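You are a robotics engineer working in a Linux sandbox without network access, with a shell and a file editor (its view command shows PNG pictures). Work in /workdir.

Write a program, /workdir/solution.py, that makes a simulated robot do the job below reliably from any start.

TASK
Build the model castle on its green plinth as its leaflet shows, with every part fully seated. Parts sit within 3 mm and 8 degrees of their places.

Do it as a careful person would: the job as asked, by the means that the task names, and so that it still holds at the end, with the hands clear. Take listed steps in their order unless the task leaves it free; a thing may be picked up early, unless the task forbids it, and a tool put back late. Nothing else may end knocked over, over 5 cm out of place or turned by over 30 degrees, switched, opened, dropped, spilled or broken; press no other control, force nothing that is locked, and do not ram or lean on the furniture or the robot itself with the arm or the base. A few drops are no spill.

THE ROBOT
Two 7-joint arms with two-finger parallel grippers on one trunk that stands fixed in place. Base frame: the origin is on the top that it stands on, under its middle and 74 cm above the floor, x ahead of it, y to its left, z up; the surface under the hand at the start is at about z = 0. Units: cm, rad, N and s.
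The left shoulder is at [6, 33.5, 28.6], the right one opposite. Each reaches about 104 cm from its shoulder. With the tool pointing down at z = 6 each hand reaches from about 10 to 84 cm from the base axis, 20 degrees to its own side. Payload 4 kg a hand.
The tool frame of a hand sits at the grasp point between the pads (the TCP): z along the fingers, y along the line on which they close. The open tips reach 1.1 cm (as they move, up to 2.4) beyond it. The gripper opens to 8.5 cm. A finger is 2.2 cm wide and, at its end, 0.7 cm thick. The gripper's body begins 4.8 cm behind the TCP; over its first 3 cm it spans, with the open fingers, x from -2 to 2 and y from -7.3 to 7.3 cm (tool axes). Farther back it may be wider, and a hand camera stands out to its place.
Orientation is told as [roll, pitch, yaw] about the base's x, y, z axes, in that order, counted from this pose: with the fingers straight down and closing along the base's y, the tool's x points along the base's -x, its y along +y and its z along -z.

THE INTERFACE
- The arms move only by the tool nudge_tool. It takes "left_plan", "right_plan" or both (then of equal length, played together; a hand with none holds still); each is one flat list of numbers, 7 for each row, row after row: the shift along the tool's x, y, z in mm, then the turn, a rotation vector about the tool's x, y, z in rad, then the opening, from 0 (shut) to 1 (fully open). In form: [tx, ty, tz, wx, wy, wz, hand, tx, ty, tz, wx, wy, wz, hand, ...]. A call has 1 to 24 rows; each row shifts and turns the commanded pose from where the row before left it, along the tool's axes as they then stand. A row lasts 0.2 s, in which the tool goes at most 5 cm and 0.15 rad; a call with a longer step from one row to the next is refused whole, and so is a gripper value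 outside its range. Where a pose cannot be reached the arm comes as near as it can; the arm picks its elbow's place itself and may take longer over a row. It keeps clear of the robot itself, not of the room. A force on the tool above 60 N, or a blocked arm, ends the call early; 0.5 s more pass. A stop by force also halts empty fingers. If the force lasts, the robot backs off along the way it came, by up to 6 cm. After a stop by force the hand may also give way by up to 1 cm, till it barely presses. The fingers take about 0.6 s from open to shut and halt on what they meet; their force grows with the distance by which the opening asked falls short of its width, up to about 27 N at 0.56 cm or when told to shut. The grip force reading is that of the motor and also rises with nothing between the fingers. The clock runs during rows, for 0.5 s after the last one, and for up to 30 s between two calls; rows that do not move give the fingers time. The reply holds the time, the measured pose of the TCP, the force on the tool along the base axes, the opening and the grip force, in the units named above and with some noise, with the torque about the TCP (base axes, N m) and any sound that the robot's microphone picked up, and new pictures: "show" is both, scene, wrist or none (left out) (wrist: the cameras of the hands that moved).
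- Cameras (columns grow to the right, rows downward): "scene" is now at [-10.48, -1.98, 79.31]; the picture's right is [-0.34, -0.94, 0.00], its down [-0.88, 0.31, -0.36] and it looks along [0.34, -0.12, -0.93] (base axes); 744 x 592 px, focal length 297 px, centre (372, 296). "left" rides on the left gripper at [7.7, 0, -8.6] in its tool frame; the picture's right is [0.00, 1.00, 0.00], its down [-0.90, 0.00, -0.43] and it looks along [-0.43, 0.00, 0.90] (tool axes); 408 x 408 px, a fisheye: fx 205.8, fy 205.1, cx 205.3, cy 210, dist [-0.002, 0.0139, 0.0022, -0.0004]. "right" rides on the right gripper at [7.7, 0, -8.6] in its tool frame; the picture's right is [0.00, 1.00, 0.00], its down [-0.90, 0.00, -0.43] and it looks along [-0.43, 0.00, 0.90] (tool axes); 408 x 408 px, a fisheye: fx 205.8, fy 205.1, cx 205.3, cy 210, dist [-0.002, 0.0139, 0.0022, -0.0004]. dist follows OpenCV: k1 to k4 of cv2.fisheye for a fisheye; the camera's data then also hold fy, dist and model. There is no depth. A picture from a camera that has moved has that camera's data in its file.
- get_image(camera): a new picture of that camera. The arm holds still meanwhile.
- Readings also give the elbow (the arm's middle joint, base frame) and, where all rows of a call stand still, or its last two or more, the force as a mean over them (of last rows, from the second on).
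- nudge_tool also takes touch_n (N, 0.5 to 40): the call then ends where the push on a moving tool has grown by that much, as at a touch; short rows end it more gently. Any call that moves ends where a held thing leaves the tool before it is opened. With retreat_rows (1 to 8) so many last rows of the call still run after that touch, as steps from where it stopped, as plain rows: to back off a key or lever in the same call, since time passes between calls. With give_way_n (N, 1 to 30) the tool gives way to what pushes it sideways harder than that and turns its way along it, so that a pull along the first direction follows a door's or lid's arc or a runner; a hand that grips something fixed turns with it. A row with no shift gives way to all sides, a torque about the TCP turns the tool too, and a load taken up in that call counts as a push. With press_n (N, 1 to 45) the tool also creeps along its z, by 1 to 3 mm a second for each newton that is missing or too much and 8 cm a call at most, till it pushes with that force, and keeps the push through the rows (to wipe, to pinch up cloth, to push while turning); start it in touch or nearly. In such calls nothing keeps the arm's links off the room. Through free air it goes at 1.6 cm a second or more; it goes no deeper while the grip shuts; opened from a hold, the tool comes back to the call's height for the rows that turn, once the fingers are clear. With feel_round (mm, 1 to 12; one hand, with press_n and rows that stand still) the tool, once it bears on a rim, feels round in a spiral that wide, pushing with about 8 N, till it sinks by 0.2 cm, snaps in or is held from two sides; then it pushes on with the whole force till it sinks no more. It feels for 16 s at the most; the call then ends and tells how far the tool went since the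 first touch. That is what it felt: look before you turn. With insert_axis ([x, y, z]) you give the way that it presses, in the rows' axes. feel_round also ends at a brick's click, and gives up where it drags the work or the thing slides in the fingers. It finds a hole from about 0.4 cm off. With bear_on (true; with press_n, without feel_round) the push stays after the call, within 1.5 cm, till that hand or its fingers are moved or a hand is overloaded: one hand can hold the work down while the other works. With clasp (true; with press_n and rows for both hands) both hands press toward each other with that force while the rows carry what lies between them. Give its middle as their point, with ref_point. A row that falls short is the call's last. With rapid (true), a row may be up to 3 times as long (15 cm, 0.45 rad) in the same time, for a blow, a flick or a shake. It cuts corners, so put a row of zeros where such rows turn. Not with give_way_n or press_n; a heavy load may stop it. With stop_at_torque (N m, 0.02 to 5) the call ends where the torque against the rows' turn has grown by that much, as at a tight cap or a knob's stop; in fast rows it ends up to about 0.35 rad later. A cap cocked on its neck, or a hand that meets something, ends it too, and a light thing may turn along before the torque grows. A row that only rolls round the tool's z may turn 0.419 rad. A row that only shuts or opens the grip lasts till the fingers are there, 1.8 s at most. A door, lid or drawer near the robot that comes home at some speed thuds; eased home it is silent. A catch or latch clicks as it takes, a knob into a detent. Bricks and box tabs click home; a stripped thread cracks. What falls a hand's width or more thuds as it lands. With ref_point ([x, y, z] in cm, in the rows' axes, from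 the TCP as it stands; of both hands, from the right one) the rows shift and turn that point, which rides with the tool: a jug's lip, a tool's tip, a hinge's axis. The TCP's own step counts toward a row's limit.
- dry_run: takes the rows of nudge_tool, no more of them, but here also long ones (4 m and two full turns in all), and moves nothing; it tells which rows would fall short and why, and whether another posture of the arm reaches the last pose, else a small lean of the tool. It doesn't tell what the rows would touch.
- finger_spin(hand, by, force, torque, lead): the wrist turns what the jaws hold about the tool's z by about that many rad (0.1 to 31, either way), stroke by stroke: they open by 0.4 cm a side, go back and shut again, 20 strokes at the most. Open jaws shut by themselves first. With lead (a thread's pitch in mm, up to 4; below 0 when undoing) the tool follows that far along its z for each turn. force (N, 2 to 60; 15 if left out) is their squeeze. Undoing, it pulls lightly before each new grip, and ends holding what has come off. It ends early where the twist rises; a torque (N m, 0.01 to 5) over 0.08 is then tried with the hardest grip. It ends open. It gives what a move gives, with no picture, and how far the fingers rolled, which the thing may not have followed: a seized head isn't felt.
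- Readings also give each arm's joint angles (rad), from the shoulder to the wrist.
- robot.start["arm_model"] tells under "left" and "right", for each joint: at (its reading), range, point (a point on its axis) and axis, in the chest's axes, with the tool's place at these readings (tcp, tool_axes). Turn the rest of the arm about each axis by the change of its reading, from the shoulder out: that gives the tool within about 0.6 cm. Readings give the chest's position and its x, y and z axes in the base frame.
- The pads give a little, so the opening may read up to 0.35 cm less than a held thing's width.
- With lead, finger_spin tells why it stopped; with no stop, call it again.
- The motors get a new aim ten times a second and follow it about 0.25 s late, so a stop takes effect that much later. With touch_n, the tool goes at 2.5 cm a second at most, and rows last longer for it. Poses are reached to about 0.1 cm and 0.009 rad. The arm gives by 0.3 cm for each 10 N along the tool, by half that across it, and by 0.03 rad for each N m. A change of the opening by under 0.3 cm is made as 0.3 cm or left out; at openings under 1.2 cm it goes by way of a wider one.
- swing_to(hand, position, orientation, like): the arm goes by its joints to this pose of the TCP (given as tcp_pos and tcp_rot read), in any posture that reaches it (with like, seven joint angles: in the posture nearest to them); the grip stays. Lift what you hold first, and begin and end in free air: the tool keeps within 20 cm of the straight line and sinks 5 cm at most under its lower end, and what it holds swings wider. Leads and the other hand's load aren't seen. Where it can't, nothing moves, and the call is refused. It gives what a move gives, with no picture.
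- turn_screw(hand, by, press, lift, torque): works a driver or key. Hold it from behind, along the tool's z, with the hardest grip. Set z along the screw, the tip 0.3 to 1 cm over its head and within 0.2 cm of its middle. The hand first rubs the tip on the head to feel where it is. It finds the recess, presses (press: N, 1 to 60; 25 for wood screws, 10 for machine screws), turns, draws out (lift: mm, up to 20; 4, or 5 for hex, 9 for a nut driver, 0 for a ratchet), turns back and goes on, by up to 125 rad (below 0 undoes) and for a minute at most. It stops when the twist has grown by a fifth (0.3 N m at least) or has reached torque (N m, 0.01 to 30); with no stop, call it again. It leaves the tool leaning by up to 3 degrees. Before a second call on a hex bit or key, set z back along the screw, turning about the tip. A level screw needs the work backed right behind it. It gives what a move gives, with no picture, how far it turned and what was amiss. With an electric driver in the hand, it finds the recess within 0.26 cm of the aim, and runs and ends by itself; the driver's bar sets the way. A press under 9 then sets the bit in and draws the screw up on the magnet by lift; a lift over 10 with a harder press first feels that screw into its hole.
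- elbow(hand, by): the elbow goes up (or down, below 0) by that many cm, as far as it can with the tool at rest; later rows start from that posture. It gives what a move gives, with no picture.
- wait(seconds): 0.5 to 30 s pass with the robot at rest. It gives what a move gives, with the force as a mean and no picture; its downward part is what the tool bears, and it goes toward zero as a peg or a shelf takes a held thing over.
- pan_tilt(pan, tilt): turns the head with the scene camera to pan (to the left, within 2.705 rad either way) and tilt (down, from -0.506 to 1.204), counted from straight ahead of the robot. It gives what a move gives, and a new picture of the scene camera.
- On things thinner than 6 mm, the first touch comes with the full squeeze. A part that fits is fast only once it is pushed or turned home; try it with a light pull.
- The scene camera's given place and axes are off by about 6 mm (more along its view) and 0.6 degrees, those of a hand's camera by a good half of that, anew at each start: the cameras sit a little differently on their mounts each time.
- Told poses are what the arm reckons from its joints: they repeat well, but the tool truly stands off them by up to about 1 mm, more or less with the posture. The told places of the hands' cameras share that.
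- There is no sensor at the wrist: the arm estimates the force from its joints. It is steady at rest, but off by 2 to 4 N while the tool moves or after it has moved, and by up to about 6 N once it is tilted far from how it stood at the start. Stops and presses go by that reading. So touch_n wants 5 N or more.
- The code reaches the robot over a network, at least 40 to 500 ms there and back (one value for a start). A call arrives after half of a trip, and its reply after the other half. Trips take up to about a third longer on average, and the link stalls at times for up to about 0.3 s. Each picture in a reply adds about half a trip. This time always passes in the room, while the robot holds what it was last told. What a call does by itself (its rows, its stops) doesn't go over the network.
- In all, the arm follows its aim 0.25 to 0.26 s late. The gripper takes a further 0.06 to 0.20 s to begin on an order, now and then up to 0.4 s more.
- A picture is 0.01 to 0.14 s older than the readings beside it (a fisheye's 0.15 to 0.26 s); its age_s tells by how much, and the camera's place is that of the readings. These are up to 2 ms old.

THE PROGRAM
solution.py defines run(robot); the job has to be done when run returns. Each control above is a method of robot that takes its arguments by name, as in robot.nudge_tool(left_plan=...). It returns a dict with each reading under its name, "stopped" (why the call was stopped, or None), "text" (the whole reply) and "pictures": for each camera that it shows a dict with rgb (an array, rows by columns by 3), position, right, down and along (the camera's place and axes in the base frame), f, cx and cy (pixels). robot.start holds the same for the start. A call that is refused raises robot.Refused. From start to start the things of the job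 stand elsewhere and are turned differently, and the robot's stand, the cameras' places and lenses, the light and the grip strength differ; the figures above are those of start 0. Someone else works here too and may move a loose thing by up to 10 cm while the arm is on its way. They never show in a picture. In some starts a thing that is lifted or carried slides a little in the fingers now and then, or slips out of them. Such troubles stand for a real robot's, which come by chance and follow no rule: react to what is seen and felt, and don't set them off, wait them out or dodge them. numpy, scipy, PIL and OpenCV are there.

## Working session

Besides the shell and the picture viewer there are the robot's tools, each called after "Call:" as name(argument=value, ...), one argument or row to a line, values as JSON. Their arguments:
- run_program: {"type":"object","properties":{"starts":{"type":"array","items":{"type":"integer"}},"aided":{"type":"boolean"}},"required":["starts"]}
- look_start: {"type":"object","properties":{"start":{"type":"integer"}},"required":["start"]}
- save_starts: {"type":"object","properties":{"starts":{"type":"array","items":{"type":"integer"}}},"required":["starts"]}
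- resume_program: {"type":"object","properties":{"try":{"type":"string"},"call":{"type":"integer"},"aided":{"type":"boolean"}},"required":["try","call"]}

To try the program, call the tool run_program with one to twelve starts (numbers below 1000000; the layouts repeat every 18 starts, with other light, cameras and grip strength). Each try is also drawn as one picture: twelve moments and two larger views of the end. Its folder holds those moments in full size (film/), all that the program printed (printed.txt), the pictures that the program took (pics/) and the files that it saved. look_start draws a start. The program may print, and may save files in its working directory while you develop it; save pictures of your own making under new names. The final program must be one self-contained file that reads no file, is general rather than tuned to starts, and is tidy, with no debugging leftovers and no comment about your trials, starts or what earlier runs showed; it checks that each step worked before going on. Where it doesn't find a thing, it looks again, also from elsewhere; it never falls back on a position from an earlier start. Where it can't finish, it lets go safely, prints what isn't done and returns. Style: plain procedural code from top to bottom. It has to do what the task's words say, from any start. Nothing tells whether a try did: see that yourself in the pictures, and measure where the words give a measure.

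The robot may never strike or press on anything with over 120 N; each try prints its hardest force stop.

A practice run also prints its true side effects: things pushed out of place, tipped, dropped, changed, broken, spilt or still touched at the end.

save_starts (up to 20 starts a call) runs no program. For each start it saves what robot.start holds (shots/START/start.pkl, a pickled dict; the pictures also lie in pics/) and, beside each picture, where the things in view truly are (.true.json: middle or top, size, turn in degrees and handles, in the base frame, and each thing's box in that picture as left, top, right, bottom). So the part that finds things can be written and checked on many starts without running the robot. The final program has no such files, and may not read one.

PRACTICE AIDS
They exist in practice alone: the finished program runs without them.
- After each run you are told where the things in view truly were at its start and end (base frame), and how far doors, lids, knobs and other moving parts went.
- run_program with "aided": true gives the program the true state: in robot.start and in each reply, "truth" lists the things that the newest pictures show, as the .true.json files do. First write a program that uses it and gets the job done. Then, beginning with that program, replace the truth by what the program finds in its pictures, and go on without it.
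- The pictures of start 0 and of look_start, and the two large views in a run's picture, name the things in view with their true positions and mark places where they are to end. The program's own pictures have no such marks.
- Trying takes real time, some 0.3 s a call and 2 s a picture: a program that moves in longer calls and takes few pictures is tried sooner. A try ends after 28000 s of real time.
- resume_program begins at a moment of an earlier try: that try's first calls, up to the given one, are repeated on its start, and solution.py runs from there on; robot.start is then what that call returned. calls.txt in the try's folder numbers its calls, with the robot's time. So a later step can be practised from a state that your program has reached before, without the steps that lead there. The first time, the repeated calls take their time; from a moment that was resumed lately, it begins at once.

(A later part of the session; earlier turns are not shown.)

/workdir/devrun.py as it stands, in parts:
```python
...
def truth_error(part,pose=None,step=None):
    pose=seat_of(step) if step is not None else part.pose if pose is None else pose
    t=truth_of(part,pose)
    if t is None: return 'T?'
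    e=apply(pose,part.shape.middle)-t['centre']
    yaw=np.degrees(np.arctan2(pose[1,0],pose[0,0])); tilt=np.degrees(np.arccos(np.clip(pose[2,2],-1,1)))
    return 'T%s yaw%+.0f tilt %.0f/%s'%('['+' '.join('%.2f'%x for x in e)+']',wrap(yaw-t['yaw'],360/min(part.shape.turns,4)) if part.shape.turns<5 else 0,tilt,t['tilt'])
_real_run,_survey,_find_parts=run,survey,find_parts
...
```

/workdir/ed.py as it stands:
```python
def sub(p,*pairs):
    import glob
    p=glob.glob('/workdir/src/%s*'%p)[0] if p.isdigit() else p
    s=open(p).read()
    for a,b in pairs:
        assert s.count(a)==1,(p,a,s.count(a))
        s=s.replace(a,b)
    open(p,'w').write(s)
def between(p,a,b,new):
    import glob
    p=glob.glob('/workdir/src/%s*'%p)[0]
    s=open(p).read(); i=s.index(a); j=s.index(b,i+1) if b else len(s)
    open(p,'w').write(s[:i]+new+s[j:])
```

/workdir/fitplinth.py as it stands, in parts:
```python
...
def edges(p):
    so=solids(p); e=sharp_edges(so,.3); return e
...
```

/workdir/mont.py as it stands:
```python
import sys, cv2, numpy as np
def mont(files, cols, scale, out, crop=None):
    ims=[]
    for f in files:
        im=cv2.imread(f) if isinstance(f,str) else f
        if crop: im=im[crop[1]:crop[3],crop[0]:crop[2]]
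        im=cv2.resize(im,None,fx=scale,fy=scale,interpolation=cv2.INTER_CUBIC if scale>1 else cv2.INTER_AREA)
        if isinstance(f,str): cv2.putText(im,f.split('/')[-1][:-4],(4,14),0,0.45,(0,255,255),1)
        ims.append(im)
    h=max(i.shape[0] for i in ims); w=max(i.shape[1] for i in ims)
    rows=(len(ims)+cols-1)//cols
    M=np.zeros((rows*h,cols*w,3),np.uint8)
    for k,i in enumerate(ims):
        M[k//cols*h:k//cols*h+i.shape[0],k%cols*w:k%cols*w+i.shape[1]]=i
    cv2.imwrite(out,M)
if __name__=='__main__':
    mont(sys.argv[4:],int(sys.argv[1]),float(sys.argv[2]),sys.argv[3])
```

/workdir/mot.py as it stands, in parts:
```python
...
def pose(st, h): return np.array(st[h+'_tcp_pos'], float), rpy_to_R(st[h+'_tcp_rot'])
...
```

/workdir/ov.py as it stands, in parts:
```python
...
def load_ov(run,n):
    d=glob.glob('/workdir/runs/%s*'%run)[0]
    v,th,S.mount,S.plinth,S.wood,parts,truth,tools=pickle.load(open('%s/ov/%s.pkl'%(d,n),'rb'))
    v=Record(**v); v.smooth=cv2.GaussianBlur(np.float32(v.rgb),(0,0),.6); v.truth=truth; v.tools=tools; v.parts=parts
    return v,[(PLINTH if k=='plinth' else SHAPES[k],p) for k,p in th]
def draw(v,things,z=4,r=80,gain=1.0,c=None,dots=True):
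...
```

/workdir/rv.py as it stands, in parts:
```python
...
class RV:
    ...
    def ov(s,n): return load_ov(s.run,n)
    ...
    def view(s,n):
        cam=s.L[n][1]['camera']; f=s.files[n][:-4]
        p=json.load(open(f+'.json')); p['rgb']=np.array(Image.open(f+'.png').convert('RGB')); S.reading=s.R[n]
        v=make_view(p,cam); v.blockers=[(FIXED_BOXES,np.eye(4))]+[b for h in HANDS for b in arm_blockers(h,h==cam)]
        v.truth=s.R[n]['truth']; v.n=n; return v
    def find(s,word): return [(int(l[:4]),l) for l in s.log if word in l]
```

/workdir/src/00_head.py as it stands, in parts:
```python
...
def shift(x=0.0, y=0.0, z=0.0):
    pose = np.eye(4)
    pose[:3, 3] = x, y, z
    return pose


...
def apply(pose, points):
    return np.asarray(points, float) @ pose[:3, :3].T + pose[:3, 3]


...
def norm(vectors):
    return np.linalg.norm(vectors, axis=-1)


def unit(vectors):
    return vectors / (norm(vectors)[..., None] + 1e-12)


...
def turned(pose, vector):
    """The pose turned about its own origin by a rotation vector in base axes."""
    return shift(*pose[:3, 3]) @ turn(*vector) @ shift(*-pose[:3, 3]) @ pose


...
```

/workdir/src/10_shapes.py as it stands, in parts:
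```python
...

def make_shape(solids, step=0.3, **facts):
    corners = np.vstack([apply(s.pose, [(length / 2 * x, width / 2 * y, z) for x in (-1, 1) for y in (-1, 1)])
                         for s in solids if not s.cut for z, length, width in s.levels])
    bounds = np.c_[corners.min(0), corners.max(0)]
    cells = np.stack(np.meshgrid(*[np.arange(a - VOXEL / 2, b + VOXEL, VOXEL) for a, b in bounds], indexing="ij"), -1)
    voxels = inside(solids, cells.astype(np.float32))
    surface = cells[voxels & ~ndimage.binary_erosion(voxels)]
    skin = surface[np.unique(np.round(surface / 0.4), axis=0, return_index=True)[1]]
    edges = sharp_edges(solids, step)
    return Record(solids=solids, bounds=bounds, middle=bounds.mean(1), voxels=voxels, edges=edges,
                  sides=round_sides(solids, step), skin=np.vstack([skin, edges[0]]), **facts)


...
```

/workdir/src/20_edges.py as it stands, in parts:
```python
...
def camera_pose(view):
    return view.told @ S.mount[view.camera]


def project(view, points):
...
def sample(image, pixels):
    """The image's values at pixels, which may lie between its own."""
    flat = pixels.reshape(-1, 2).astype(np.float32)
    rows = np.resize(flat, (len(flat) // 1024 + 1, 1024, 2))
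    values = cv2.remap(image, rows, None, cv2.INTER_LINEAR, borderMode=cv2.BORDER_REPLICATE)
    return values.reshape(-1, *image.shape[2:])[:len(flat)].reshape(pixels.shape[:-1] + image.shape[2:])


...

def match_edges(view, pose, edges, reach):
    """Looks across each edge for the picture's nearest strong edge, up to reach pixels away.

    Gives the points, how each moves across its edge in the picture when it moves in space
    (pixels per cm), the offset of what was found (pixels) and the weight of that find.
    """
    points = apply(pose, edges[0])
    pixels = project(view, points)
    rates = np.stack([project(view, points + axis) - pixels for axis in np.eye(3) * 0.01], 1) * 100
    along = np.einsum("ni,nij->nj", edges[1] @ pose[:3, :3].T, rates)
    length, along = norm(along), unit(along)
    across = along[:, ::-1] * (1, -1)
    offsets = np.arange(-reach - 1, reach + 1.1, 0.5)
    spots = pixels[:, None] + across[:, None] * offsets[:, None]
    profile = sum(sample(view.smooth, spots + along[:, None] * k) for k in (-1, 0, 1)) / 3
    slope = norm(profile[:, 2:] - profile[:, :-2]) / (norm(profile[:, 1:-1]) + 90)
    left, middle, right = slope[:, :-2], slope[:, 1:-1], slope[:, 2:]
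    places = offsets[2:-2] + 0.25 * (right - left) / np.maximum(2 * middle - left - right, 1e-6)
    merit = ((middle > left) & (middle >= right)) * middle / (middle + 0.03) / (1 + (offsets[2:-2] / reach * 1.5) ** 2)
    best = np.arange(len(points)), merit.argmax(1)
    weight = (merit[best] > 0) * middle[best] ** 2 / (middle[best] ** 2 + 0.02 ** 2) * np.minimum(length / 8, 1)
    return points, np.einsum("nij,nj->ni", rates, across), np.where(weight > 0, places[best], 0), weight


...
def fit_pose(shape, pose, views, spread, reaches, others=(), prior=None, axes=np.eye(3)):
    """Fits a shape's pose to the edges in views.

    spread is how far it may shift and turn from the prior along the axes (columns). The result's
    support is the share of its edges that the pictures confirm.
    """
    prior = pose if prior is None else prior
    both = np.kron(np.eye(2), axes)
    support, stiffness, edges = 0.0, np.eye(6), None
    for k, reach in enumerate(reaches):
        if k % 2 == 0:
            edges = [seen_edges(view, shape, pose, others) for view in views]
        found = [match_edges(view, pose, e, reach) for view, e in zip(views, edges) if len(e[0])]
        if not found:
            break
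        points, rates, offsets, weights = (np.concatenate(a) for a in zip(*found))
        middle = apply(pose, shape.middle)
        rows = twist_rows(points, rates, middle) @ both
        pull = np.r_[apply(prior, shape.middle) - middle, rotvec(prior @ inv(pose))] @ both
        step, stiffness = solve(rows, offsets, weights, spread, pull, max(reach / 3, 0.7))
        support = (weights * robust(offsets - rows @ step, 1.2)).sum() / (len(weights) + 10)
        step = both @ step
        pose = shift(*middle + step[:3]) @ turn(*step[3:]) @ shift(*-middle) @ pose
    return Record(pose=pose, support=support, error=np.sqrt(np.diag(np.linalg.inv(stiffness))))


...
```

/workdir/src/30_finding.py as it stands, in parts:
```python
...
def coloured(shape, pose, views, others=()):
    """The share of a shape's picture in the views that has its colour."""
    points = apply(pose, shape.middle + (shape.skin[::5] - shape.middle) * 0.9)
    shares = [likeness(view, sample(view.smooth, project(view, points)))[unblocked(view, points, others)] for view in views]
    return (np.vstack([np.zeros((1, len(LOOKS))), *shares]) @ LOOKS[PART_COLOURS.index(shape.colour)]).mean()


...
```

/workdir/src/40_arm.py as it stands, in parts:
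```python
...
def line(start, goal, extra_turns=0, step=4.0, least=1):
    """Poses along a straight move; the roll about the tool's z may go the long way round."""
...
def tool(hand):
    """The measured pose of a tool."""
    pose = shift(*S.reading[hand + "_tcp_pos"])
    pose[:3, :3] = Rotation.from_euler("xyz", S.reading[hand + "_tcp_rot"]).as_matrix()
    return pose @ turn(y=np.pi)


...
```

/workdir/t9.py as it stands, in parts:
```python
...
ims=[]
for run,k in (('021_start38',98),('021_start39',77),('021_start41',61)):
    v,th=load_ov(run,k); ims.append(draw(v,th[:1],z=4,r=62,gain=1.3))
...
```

View /workdir/v/ov.png

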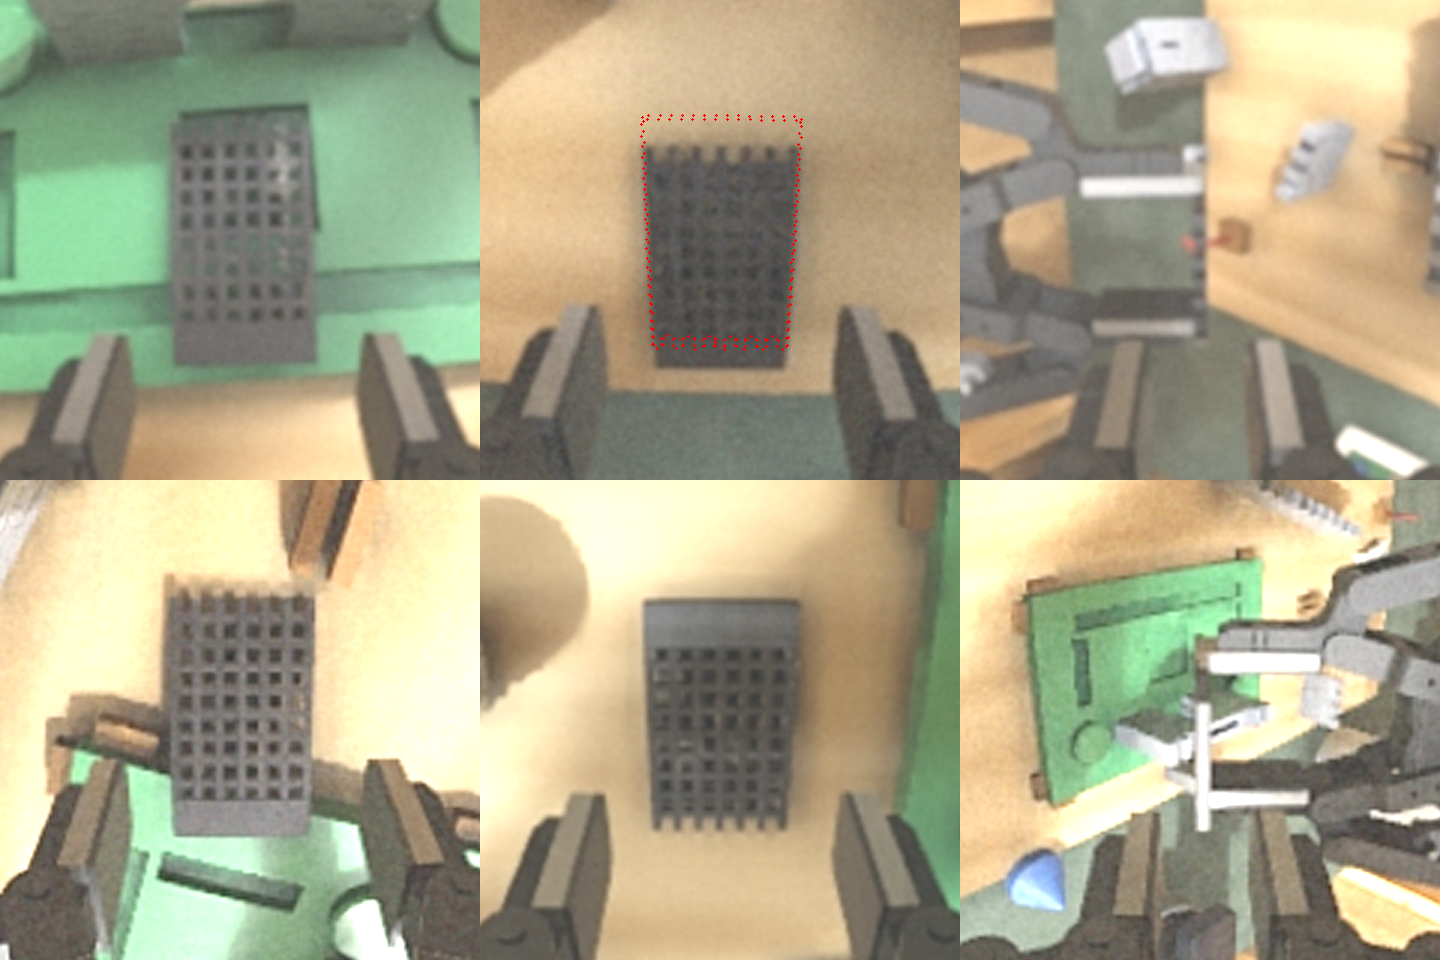

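```bash
cd /workdir; sed -n 1,46p src/30_finding.py; python3 - <<'EOF'
from ov import *
ims=[]
for run,n in (('022_start48',17),('022_start48',7),('022_start47',21),('022_start47',20),('022_start47',7),('022_start48',11)):
    v,th=load_ov(run,n); p=th[-1][1]
    side=np.sign(apply(inv(p),camera_pose(v)[:3,3])[1])
    g=np.stack(np.meshgrid(np.arange(-3,3,.02),side*.2,np.arange(9,-1.5,-.02),indexing='ij'),-1)[:,0].transpose(1,0,2)
    im=sample(np.float32(v.rgb),project(v,apply(p,g)))[...,::-1]; im=np.uint8(np.clip(im*1.8,0,255)).copy()
    for z in range(0,9): cv2.line(im,(0,int((9-z)/.02)),(30,int((9-z)/.02)),(0,0,255)); cv2.putText(im,str(z),(2,int((9-z)/.02)-2),0,.4,(0,0,255))
    ims.append(im)
mont(ims,6,1,'v/ov.png')
EOF
ls runs/022_start47/state*.pkl | tail -3; cat rv.py
```

```text
# ---------------------------------------------------------------- finding the parts

CELL = 0.3
GOOD_RATING, LEAST_RATING = 0.58, 0.38
LEVELS = np.arange(0, 10.6, 0.45)
# Colours against that of the wooden board (warmth, greenness, lightness): their means and spreads.
COLOURS = {
    "grey": ((-0.46, -0.07, -0.05), (0.10, 0.022, 0.25)),
    "white": ((-0.35, -0.05, 0.25), (0.10, 0.02, 0.25)),
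    "black": ((-0.23, -0.06, -0.95), (0.15, 0.03, 0.25)),
    "blue": ((-0.95, -0.11, -0.35), (0.25, 0.05, 0.4)),
    "red": ((0.25, -0.2, -0.3), (0.25, 0.05, 0.4)),
    "wood": ((0.02, 0.0, -0.15), (0.12, 0.025, 0.4)),
    "mat": ((-0.35, 0.03, -0.55), (0.12, 0.025, 0.4)),
    "green": ((-0.6, 0.4, -0.4), (0.25, 0.15, 0.4)),
}
PART_COLOURS = list(COLOURS)[:5]
# How much a part of each colour may look like each of them, in glare or shade.
LOOKS = np.array([(1, 0.6, 0.7, 0, 0), (0.6, 1, 0.5, 0, 0), (0.3, 0, 1, 0, 0), (0, 0, 0, 1, 0), (0, 0, 0, 0, 1.5)])


def tints(rgb):
    red, green, blue = np.moveaxis(np.log(np.asarray(rgb, np.float32) + 6), -1, 0)
    return np.stack([red - blue, green - (red + blue) / 2, (red + green + blue) / 3], -1)


def measure_wood(views):
    """Takes the board's colour in each camera as the reference for all colours."""
    spots = (np.random.default_rng(0).random((600, 2)) - 0.5) * BOARD_SIZE + BOARD_MIDDLE
    spots = spots[(abs(spots) > PLINTH.bounds[:2, 1] + 2).any(1)]
    spots = apply(S.plinth, np.c_[spots, np.full(len(spots), BOARD_TOP - PLINTH_TOP)])
    for camera in {view.camera for view in views}:
        seen = [sample(v.smooth, project(v, spots))[unblocked(v, spots)] for v in views if v.camera == camera]
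        S.wood[camera] = np.median(tints(np.vstack(seen)), 0)


def likeness(view, rgb):
    """How much each colour sample is like each of the parts' colours, from 0 to 1."""
    means, spreads = np.array(list(COLOURS.values()), np.float32).transpose(1, 0, 2)
    off = (tints(rgb)[..., None, :] - S.wood[view.camera] - means) / spreads
    odds = (1 + (off ** 2).sum(-1) / 6) ** -4
    return odds[..., :len(PART_COLOURS)] / (odds.sum(-1, keepdims=True) + 0.003)


runs/022_start47/state479.pkl
runs/022_start47/state531.pkl
runs/022_start47/state532.pkl
"""rebuild views of a run: RV('018_start36').view(n)"""
from devrun import *
import devrun as D, json, glob, dev
from PIL import Image
from ov import draw, load_ov
from mont import mont
class RV:
    def __init__(s,run):
        s.d=glob.glob('/workdir/runs/%s*'%run)[0]; s.L=dev.read(s.d); s.run=run; s.R=[]; last={}
        for name,kw,r in s.L: last={**last,**r}; s.R.append(last)
        st=s.L[0][2]
        S.arm_model={h:{k:np.array(v) for k,v in st['arm_model'][h].items()} for h in HANDS}; S.chest=np.array(st['chest position']); S.robot_points=robot_points()
        s.log=[l for l in open(s.d+'/dbg.txt').read().split('\n') if l[:4].strip().isdigit()]
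        fs=sorted((f for f in glob.glob(s.d+'/pics/*.png') if not f.split('/')[-1].startswith('000_')),key=lambda f:int(f.split('/')[-1].split('_')[0]))
        ns=[n for n,(name,kw,r) in enumerate(s.L) if name in('get_image','pan_tilt')]; assert len(ns)==len(fs),(len(ns),len(fs)); s.files=dict(zip(ns,fs))
    def ov(s,n): return load_ov(s.run,n)
    def images(s,a,b): return [n for n in range(a,b+1) if s.L[n][0]=='get_image']
    def view(s,n):
        cam=s.L[n][1]['camera']; f=s.files[n][:-4]
        p=json.load(open(f+'.json')); p['rgb']=np.array(Image.open(f+'.png').convert('RGB')); S.reading=s.R[n]
        v=make_view(p,cam); v.blockers=[(FIXED_BOXES,np.eye(4))]+[b for h in HANDS for b in arm_blockers(h,h==cam)]
        v.truth=s.R[n]['truth']; v.n=n; return v
    def find(s,word): return [(int(l[:4]),l) for l in s.log if word in l]
```

View /workdir/v/ov.png

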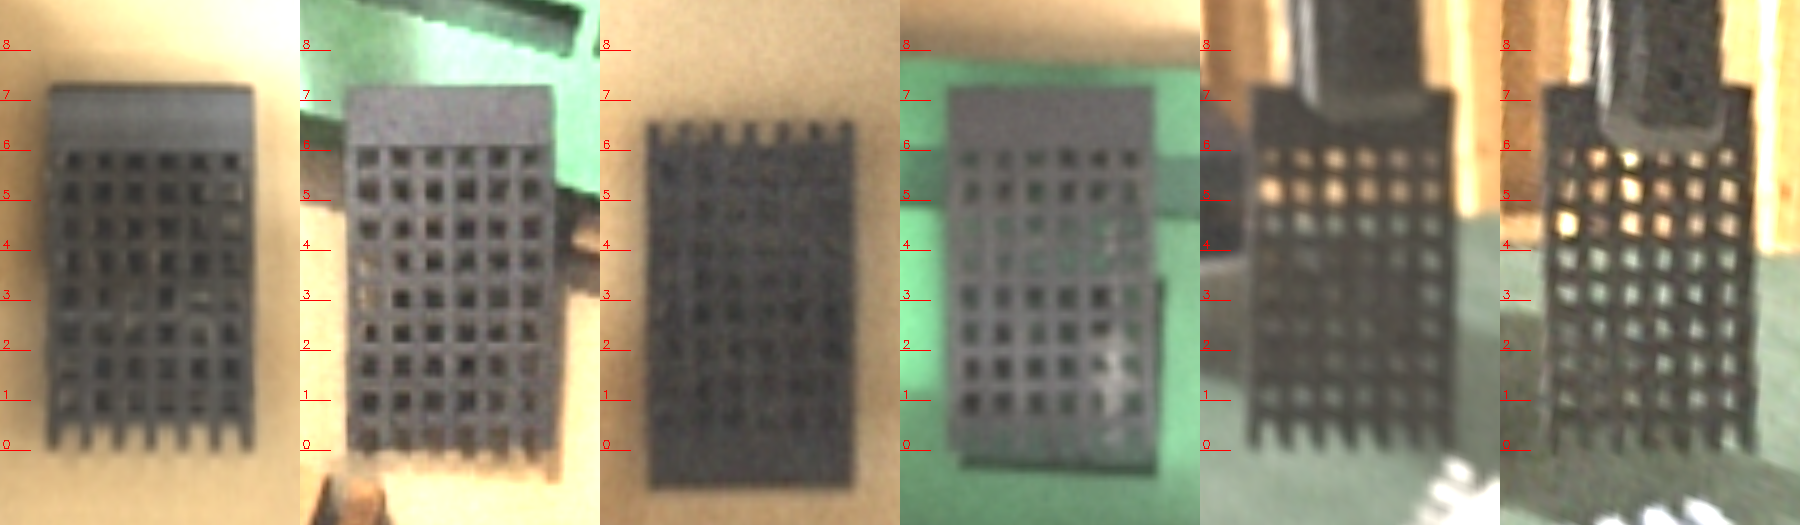

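```bash
cd /workdir; cat > e2.py <<'EOF'
from ed import *
sub('20',
('''def match_edges(view, pose, edges, reach):
    """Looks across each edge for the picture's nearest strong edge, up to reach pixels away.

''','''def match_edges(view, pose, edges, reach, red=False):
    """Looks across each edge for the picture's nearest strong edge, up to reach pixels away.

    For a red thing, only an edge counts that is red on its inner side.
'''),
('''    slope = norm(profile[:, 2:] - profile[:, :-2]) / (norm(profile[:, 1:-1]) + 90)
''','''    rates = np.einsum("nij,nj->ni", rates, across)
    slope = norm(profile[:, 2:] - profile[:, :-2])
    if red:
        redness, outward = profile @ (0.5, -1, 0.5), np.sign((apply(pose, edges[2]) - pose[:3, 3]) * rates @ np.ones(3))
        fall = (redness[:, :-2] - redness[:, 2:]) * outward[:, None]
        slope = np.maximum(fall, 0) * np.clip(ndimage.maximum_filter1d(redness, 7)[:, 1:-1] / 6 - 0.5, 0, 1)
    slope = slope / (norm(profile[:, 1:-1]) + 90)
'''),
('''    return points, np.einsum("nij,nj->ni", rates, across), np.where''','''    return points, rates, np.where'''),
('''match_edges(view, pose, e, reach) for''','''match_edges(view, pose, e, reach, shape.colour == "red") for'''))
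sub('10',("def make_shape(solids, step=0.3, **facts):","def make_shape(solids, step=0.3, colour=None, **facts):"),
("skin=np.vstack([skin, edges[0]]), **facts)","skin=np.vstack([skin, edges[0]]), colour=colour, **facts)"))
EOF
python3 e2.py; cat > t8.py <<'EOF'
from rv import *
np.set_printoptions(precision=2,suppress=True,linewidth=200)
R=RV('022_start36'); sh=SHAPES['flag']
for n in (12,14,16,18,20,21,22,23,24,25,26,27):
    v,th=R.ov(n); at=v.tools['right'][0]; p=th[0][1]; oth=[(SHAPES[k],q) for k,q in v.parts if k in('keep','battlement')]
    out=[]
    for x in (-.45,-.3,-.15,0,.15,.3,.45):
        f=fit_pose(sh,at@shift(x=x)@inv(at)@p,[v],(0.1,0.04,0.015,0.004,0.015,0.005),(4,3,2,2),oth,axes=at[:3,:3])
        out.append('%+.2f/%.2f/%.2f'%(((inv(at)@f.pose)[0,3]-(inv(at)@p)[0,3]),f.support,coloured(sh,f.pose,[v],oth)))
    print(n,' '.join(out))
EOF
python3 t8.py
```

```text
12 -0.45/0.02/0.26 -0.30/0.01/0.26 -0.15/0.02/0.26 -0.00/0.05/0.31 +0.16/0.06/0.33 +0.32/0.10/0.32 +0.42/0.10/0.30
14 -0.40/0.13/0.25 -0.32/0.15/0.28 -0.16/0.08/0.29 -0.00/0.07/0.16 +0.15/0.07/0.15 +0.30/0.06/0.08 +0.45/0.05/0.08
16 -0.44/0.12/0.24 -0.29/0.15/0.28 -0.14/0.18/0.28 +0.01/0.23/0.26 +0.08/0.23/0.26 +0.30/0.16/0.22 +0.45/0.15/0.15
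18 -0.47/0.21/0.23 -0.31/0.14/0.23 -0.16/0.10/0.18 -0.01/0.09/0.16 +0.14/0.08/0.14 +0.30/0.06/0.08 +0.45/0.05/0.08
20 -0.46/0.12/0.29 -0.32/0.10/0.29 -0.15/0.07/0.28 -0.00/0.06/0.18 +0.15/0.06/0.15 +0.30/0.05/0.10 +0.45/0.05/0.08
21 -0.46/0.09/0.28 -0.30/0.08/0.24 -0.15/0.07/0.20 -0.00/0.06/0.15 +0.15/0.05/0.13 +0.30/0.04/0.08 +0.45/0.03/0.08
22 -0.45/0.04/0.28 -0.30/0.04/0.24 -0.15/0.04/0.17 +0.00/0.03/0.15 +0.15/0.03/0.10 +0.30/0.03/0.08 +0.45/0.03/0.08
23 -0.45/0.06/0.29 -0.30/0.05/0.24 -0.15/0.04/0.17 -0.00/0.03/0.15 +0.15/0.03/0.09 +0.30/0.03/0.08 +0.45/0.03/0.08
24 -0.45/0.06/0.27 -0.30/0.06/0.24 -0.15/0.05/0.21 -0.00/0.04/0.16 +0.15/0.03/0.14 +0.30/0.02/0.09 +0.45/0.02/0.08
25 -0.45/0.07/0.25 -0.30/0.07/0.21 -0.15/0.05/0.16 -0.00/0.05/0.14 +0.15/0.03/0.09 +0.30/0.03/0.08 +0.45/0.02/0.08
26 -0.45/0.06/0.27 -0.30/0.05/0.25 -0.15/0.03/0.19 -0.00/0.03/0.15 +0.15/0.03/0.12 +0.30/0.02/0.08 +0.45/0.02/0.08
27 -0.45/0.03/0.26 -0.30/0.03/0.24 -0.15/0.02/0.17 +0.00/0.02/0.15 +0.15/0.02/0.10 +0.30/0.02/0.08 +0.45/0.02/0.08
```

```bash
cd /workdir; cat > t8b.py <<'EOF'
from rv import *
np.set_printoptions(precision=0,suppress=True,linewidth=220)
ims=[]
for run,ns in (('022_start36',(20,27,13,11,29)),('021_start43',None),('021_start38',None),('021_start45',None),('021_start39',None),('021_start41',None)):
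    R=RV(run); sh=SHAPES['flag']
    if ns is None: ns=[int(l.split('<ov')[1][:-1]) for n,l in R.find('hold flag')][:2]
    for n in ns:
        v,th=R.ov(n); p=th[0][1]; u=project(v,apply(p,(0,0,.8)))
        red=v.smooth@np.float32([.5,-1,.5]); x,y=u.round().astype(int)
        im=np.uint8(np.clip(128+red[y-20:y+20,x-20:x+20]*4,0,255)); im=cv2.resize(im,None,fx=5,fy=5,interpolation=cv2.INTER_CUBIC)
        c=cv2.resize(np.ascontiguousarray(v.rgb[y-20:y+20,x-20:x+20,::-1]),None,fx=5,fy=5,interpolation=cv2.INTER_CUBIC)
        ims.append(np.vstack([c,np.dstack([im]*3)])); k=np.unravel_index(red[y-6:y+6,x-6:x+6].argmax(),(12,12)); print(run,n,v.smooth[y-6+k[0],x-6+k[1]],red[y-6:y+6,x-6:x+6].max().round())
mont(ims,7,1,'v/ov.png')
EOF
python3 t8b.py
```

```text
022_start36 20 [99. 53. 45.] 19.0
022_start36 27 [91. 55. 48.] 14.0
022_start36 13 [79. 42. 36.] 16.0
022_start36 11 [89. 46. 38.] 18.0
022_start36 29 [73. 46. 42.] 11.0
021_start43 71 [187.  93.  78.] 40.0
021_start43 72 [172.  88.  77.] 37.0
021_start38 98 [137.  67.  59.] 31.0
021_start45 63 [98. 57. 50.] 17.0
021_start39 77 [158.  75.  68.] 38.0
021_start39 79 [171.  82.  75.] 41.0
021_start41 61 [127.  59.  52.] 31.0
021_start41 63 [127.  62.  54.] 29.0
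```

View /workdir/v/ov.png

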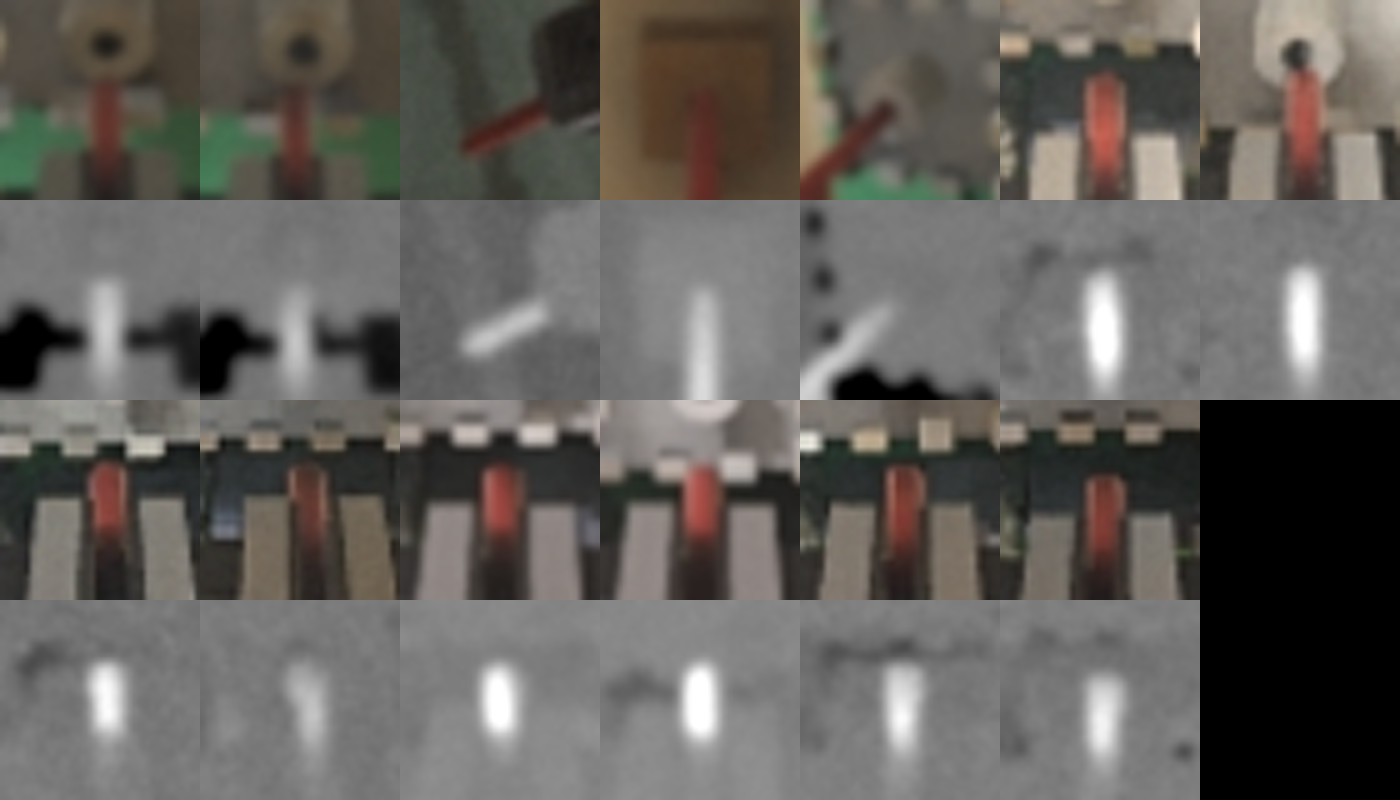

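```bash
cd /workdir; python3 - <<'EOF'
from ed import *
sub('20',("profile @ (0.5, -1, 0.5)","profile @ (2, -4, 2)"),("[:, 1:-1] / 6 - 0.5, 0, 1)","[:, 1:-1] / 20 - 0.8, 0, 1)"))
EOF
sed -i 's/(-.45,-.3,-.15,0,.15,.3,.45)/(-.6,-.45,-.3,-.15,0,.15,.3)/; s/(12,14,16,18,20,21,22,23,24,25,26,27)/(16,18,20,21,22,25,27)/' t8.py; python3 t8.py; cat > t8c.py <<'EOF'
from rv import *
sh=SHAPES['flag']
for run in ('021_start43','021_start38','021_start45','021_start39','021_start41','018_start36','018_start40'):
  try: R=RV(run)
  except Exception: continue
  for n in [int(l.split('<ov')[1][:-1]) for n,l in R.find('hold flag')][:2]:
    v,th=R.ov(n); at=v.tools[v.camera][0]; p=th[0][1]; oth=[(SHAPES[k],q) for k,q in v.parts if k in('keep','battlement')]
    out=[]
    for x in (-.45,-.3,-.15,0,.15,.3,.45):
        f=fit_pose(sh,at@shift(x=x)@inv(at)@p,[v],(0.1,0.04,0.015,0.004,0.015,0.005),(4,3,2,2),oth,axes=at[:3,:3])
        out.append('%+.2f/%.2f'%(((inv(at)@f.pose)[0,3]-(inv(at)@p)[0,3]),f.support))
    print(run,n,' '.join(out))
EOF
python3 t8c.py
```

```text
16 -0.55/0.12/0.23 -0.43/0.15/0.24 -0.30/0.14/0.28 -0.14/0.20/0.28 +0.01/0.26/0.26 +0.07/0.27/0.26 +0.30/0.18/0.22
18 -0.57/0.25/0.22 -0.48/0.26/0.23 -0.31/0.19/0.23 -0.16/0.13/0.19 -0.01/0.11/0.16 +0.14/0.09/0.14 +0.29/0.08/0.08
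20 -0.63/0.19/0.26 -0.47/0.21/0.29 -0.36/0.17/0.29 -0.16/0.13/0.28 -0.00/0.11/0.18 +0.15/0.10/0.15 +0.30/0.09/0.10
21 -0.63/0.22/0.30 -0.49/0.20/0.29 -0.31/0.16/0.24 -0.15/0.15/0.20 -0.00/0.13/0.15 +0.15/0.11/0.13 +0.30/0.09/0.08
22 -0.64/0.16/0.29 -0.47/0.11/0.29 -0.30/0.10/0.24 -0.15/0.09/0.17 -0.00/0.08/0.15 +0.15/0.08/0.10 +0.30/0.07/0.08
25 -0.61/0.18/0.28 -0.46/0.16/0.25 -0.30/0.13/0.21 -0.15/0.11/0.16 -0.00/0.08/0.14 +0.15/0.09/0.09 +0.30/0.07/0.08
27 -0.64/0.12/0.24 -0.47/0.10/0.25 -0.30/0.07/0.23 -0.15/0.06/0.17 -0.00/0.06/0.15 +0.15/0.06/0.10 +0.30/0.05/0.08
021_start43 71 -0.44/0.19 -0.31/0.27 -0.15/0.31 -0.09/0.30 +0.14/0.20 +0.29/0.15 +0.44/0.14
021_start43 72 -0.46/0.29 -0.31/0.33 -0.17/0.37 -0.08/0.35 +0.13/0.25 +0.29/0.18 +0.44/0.14
021_start38 98 -0.44/0.01 -0.29/0.03 -0.12/0.08 -0.06/0.09 +0.14/0.01 +0.30/0.04 +0.45/0.02
021_start45 63 -0.45/0.05 -0.29/0.09 -0.13/0.14 -0.06/0.13 +0.15/0.07 +0.30/0.06 +0.45/0.03
021_start39 77 -0.45/0.03 -0.31/0.05 -0.10/0.13 -0.05/0.15 +0.14/0.10 +0.30/0.09 +0.45/0.08
021_start39 79 -0.45/0.07 -0.29/0.08 -0.13/0.12 -0.06/0.11 +0.14/0.06 +0.28/0.06 +0.45/0.03
021_start41 61 -0.44/0.06 -0.29/0.03 -0.13/0.07 +0.01/0.13 +0.09/0.12 +0.30/0.08 +0.45/0.08
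021_start41 63 -0.44/0.06 -0.27/0.13 -0.22/0.15 -0.00/0.07 +0.15/0.09 +0.30/0.07 +0.45/0.06
018_start36 104 -0.46/0.11 -0.30/0.12 -0.13/0.16 -0.02/0.17 +0.11/0.13 +0.29/0.12 +0.45/0.09
018_start36 105 -0.44/0.11 -0.28/0.16 -0.22/0.17 -0.03/0.12 +0.14/0.11 +0.29/0.09 +0.44/0.09
```

```bash
cd /workdir; cat > t8d.py <<'EOF'
from rv import *
np.set_printoptions(precision=2,suppress=True,linewidth=220)
sh=SHAPES['flag']
def by_pole(poses, view, R=.2):
    redness = np.maximum(view.smooth @ np.float32([1, -2, 1]), 0)
    tips, axes = poses[:, :3, 3], poses[:, :3, 2]
    across = np.cross(axes, unit(tips - camera_pose(view)[:3, 3]))
    sine = norm(across)[:, None]
    ends, step = tips - R * axes * np.sqrt(1 - sine ** 2) / sine, 0.2 * axes / sine
    def red(points): return sample(redness, project(view, points))
    streak = sum(2 * red(p) - red(p + 0.4 * unit(across)) - red(p - 0.4 * unit(across)) for p in tips + axes * np.arange(0.2, 3, 0.3)[:, None, None])
    sc=streak / 8 + red(ends + step) - red(ends - step)
    return poses[sc.argmax()],sc.max()
def grid(pose,axes,xs,ys,zs,ths):
    P=np.array([turned(pose,axes[:,1]*t) for t in ths]); sft=np.array(list(product(xs,ys,zs)))@axes.T
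    out=np.repeat(P,len(sft),0); out[:,:3,3]+=np.tile(sft,(len(P),1)); return out
for run,ns in (('022_start36',(12,14,16,18,20,21,22,23,24,25,26,27)),*[(r,None) for r in('021_start43','021_start38','021_start45','021_start39','021_start41','018_start36','018_start40')]):
  try: R=RV(run)
  except Exception: continue
  out=[]
  for n in ns or [int(l.split('<ov')[1][:-1]) for n,l in R.find('hold flag')][:2]:
    v,th=R.ov(n); at=v.tools[v.camera][0]; p=th[0][1]
    q,sc=by_pole(grid(p,at[:3,:3],np.arange(-.8,.81,.02),np.arange(-.14,.15,.02),[0],[0]),v)
    out.append('%d:%s%.0f'%(n,(inv(at)@q)[:2,3]-(inv(at)@p)[:2,3],sc))
  print(run,*out)
for run in ('022_start36','021_start43','021_start38','021_start45','021_start39','021_start41'):
  R=RV(run); n0=R.find('STEP 14')[0][0]
  for n,l in [x for x in R.find('measured')+R.find('SLID') if x[0]>n0 and '<ov' in x[1]][:4]:
    v,th=R.ov(int(l.split('<ov')[1][:-1])); at=v.tools[OTHER[v.camera]][0]; p=th[0][1]; t=time.time()
    q,sc=by_pole(grid(p,at[:3,:3],np.arange(-1.2,1.21,.06),[0],np.arange(-.6,2.8,.08),np.arange(-.3,.31,.03)),v)
    T=[t for t in v.truth if 'flag' in t['name']][0]
    print(run,n,'tip moved',(inv(at)@q)[:3,3]-(inv(at)@p)[:3,3],'%.0f'%sc,'err',apply(q,sh.middle)-T['centre'],'tilt %.0f/%s'%(np.degrees(np.arccos(q[2,2])),T['tilt']),'before',apply(p,sh.middle)-T['centre'],'%.1fs'%(time.time()-t))
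EOF
python3 t8d.py
```

```text
022_start36 12:[0.44 0.06]98 14:[-0.32  0.06]87 16:[-0.02  0.  ]117 18:[-0.46  0.  ]81 20:[-0.36  0.04]84 21:[-0.5  -0.04]67 22:[-0.5  -0.04]64 23:[-0.52 -0.04]62 24:[-0.38 -0.06]57 25:[-0.52 -0.02]59 26:[-0.46 -0.04]57 27:[-0.52 -0.06]64
021_start43 71:[-0.16  0.02]188 72:[-0.1   0.02]182
021_start38 98:[-0.04  0.04]135
021_start45 63:[-0.08  0.1 ]68
021_start39 77:[-0.04 -0.02]140 79:[0.04 0.  ]183
021_start41 61:[-0.08 -0.02]124 63:[-0.34 -0.02]119
018_start36 104:[0.04 0.02]151 105:[-0.24  0.  ]150
018_start40
022_start36 120 tip moved [0.6  0.   0.04] 73 err [-0.01  0.16  0.27] tilt 5/6 before [-0.   -0.21  0.4 ] 0.1s
022_start36 127 tip moved [-0.12 -0.    0.12] 82 err [0.02 0.29 0.17] tilt 10/5 before [ 0.02 -0.06  0.14] 0.1s
022_start36 134 tip moved [ 0.72  0.   -0.6 ] 70 err [-0.    0.27  0.19] tilt 2/1 before [-0.   -0.41 -0.32] 0.1s
022_start36 141 tip moved [-0.24  0.    0.04] 71 err [0.   0.19 0.14] tilt 3/2 before [0.   0.28 0.09] 0.1s
021_start38 711 tip moved [ 0.12  0.   -0.04] 123 err [0.17 0.12 0.13] tilt 1/2 before [ 0.17 -0.08  0.07] 0.1s
021_start45 578 tip moved [ 0.3   0.   -0.12] 110 err [0.01 0.25 0.27] tilt 0/1 before [ 0.01 -0.05  0.15] 0.1s
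021_start39 614 tip moved [-0.06  0.    0.12] 107 err [-0.05  0.33  0.19] tilt 5/3 before [-0.05  0.14  0.24] 0.1s
021_start39 596 tip moved [ 0.    0.   -0.04] 99 err [-0.1   0.02  0.07] tilt 0/1 before [-0.1   0.02  0.03] 0.1s
021_start39 601 tip moved [0.   0.   0.04] 119 err [-0.04  0.32  0.16] tilt 0/6 before [-0.04  0.31  0.2 ] 0.1s
021_start41 467 tip moved [-0.18 -0.    1.24] 126 err [-0.02  0.31 -0.96] tilt 7/0 before [-0.03  0.2   0.18] 0.1s
021_start41 480 tip moved [-0.3   0.    1.16] 110 err [ 0.03  0.32 -1.01] tilt 9/0 before [0.02 0.25 0.03] 0.1s
021_start41 487 tip moved [-0.24  0.    1.24] 121 err [-0.    0.31 -1.09] tilt 7/0 before [-0.    0.26  0.05] 0.1s
021_start41 494 tip moved [ 0.06  0.   -0.12] 131 err [ 0.   -0.02  0.05] tilt 6/0 before [0.   0.23 0.07] 0.1s
```

```bash
cd /workdir; cat > t8e.py <<'EOF'
from rv import *
ims=[]; sh=SHAPES['flag']
R=RV('021_start41'); n0=R.find('STEP 14')[0][0]; ms=[int(l.split('<ov')[1][:-1]) for n,l in R.find('measured')+R.find('SLID') if n>n0]
for run,n in (('021_start41',61),('021_start41',63),('018_start36',104),('018_start36',105),('022_start36',20),('022_start36',27),('021_start41',ms[0]),('022_start36',19)):
    v,th=load_ov(run,n); p=th[0][1]; c=apply(p,(0,0,.3))
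    a=draw(v,th[:1],z=9,r=20,c=c,gain=1.4)
    red=np.uint8(np.clip(60+(v.smooth@np.float32([1,-2,1]))*3,0,255)); w=Record(**vars(v)); w.rgb=np.dstack([red]*3)
    ims+=[np.vstack([a,draw(w,th[:1],z=9,r=20,c=c)])]
mont(ims,4,1,'v/ov.png')
EOF
python3 t8e.py
```

```text
(no output)
```

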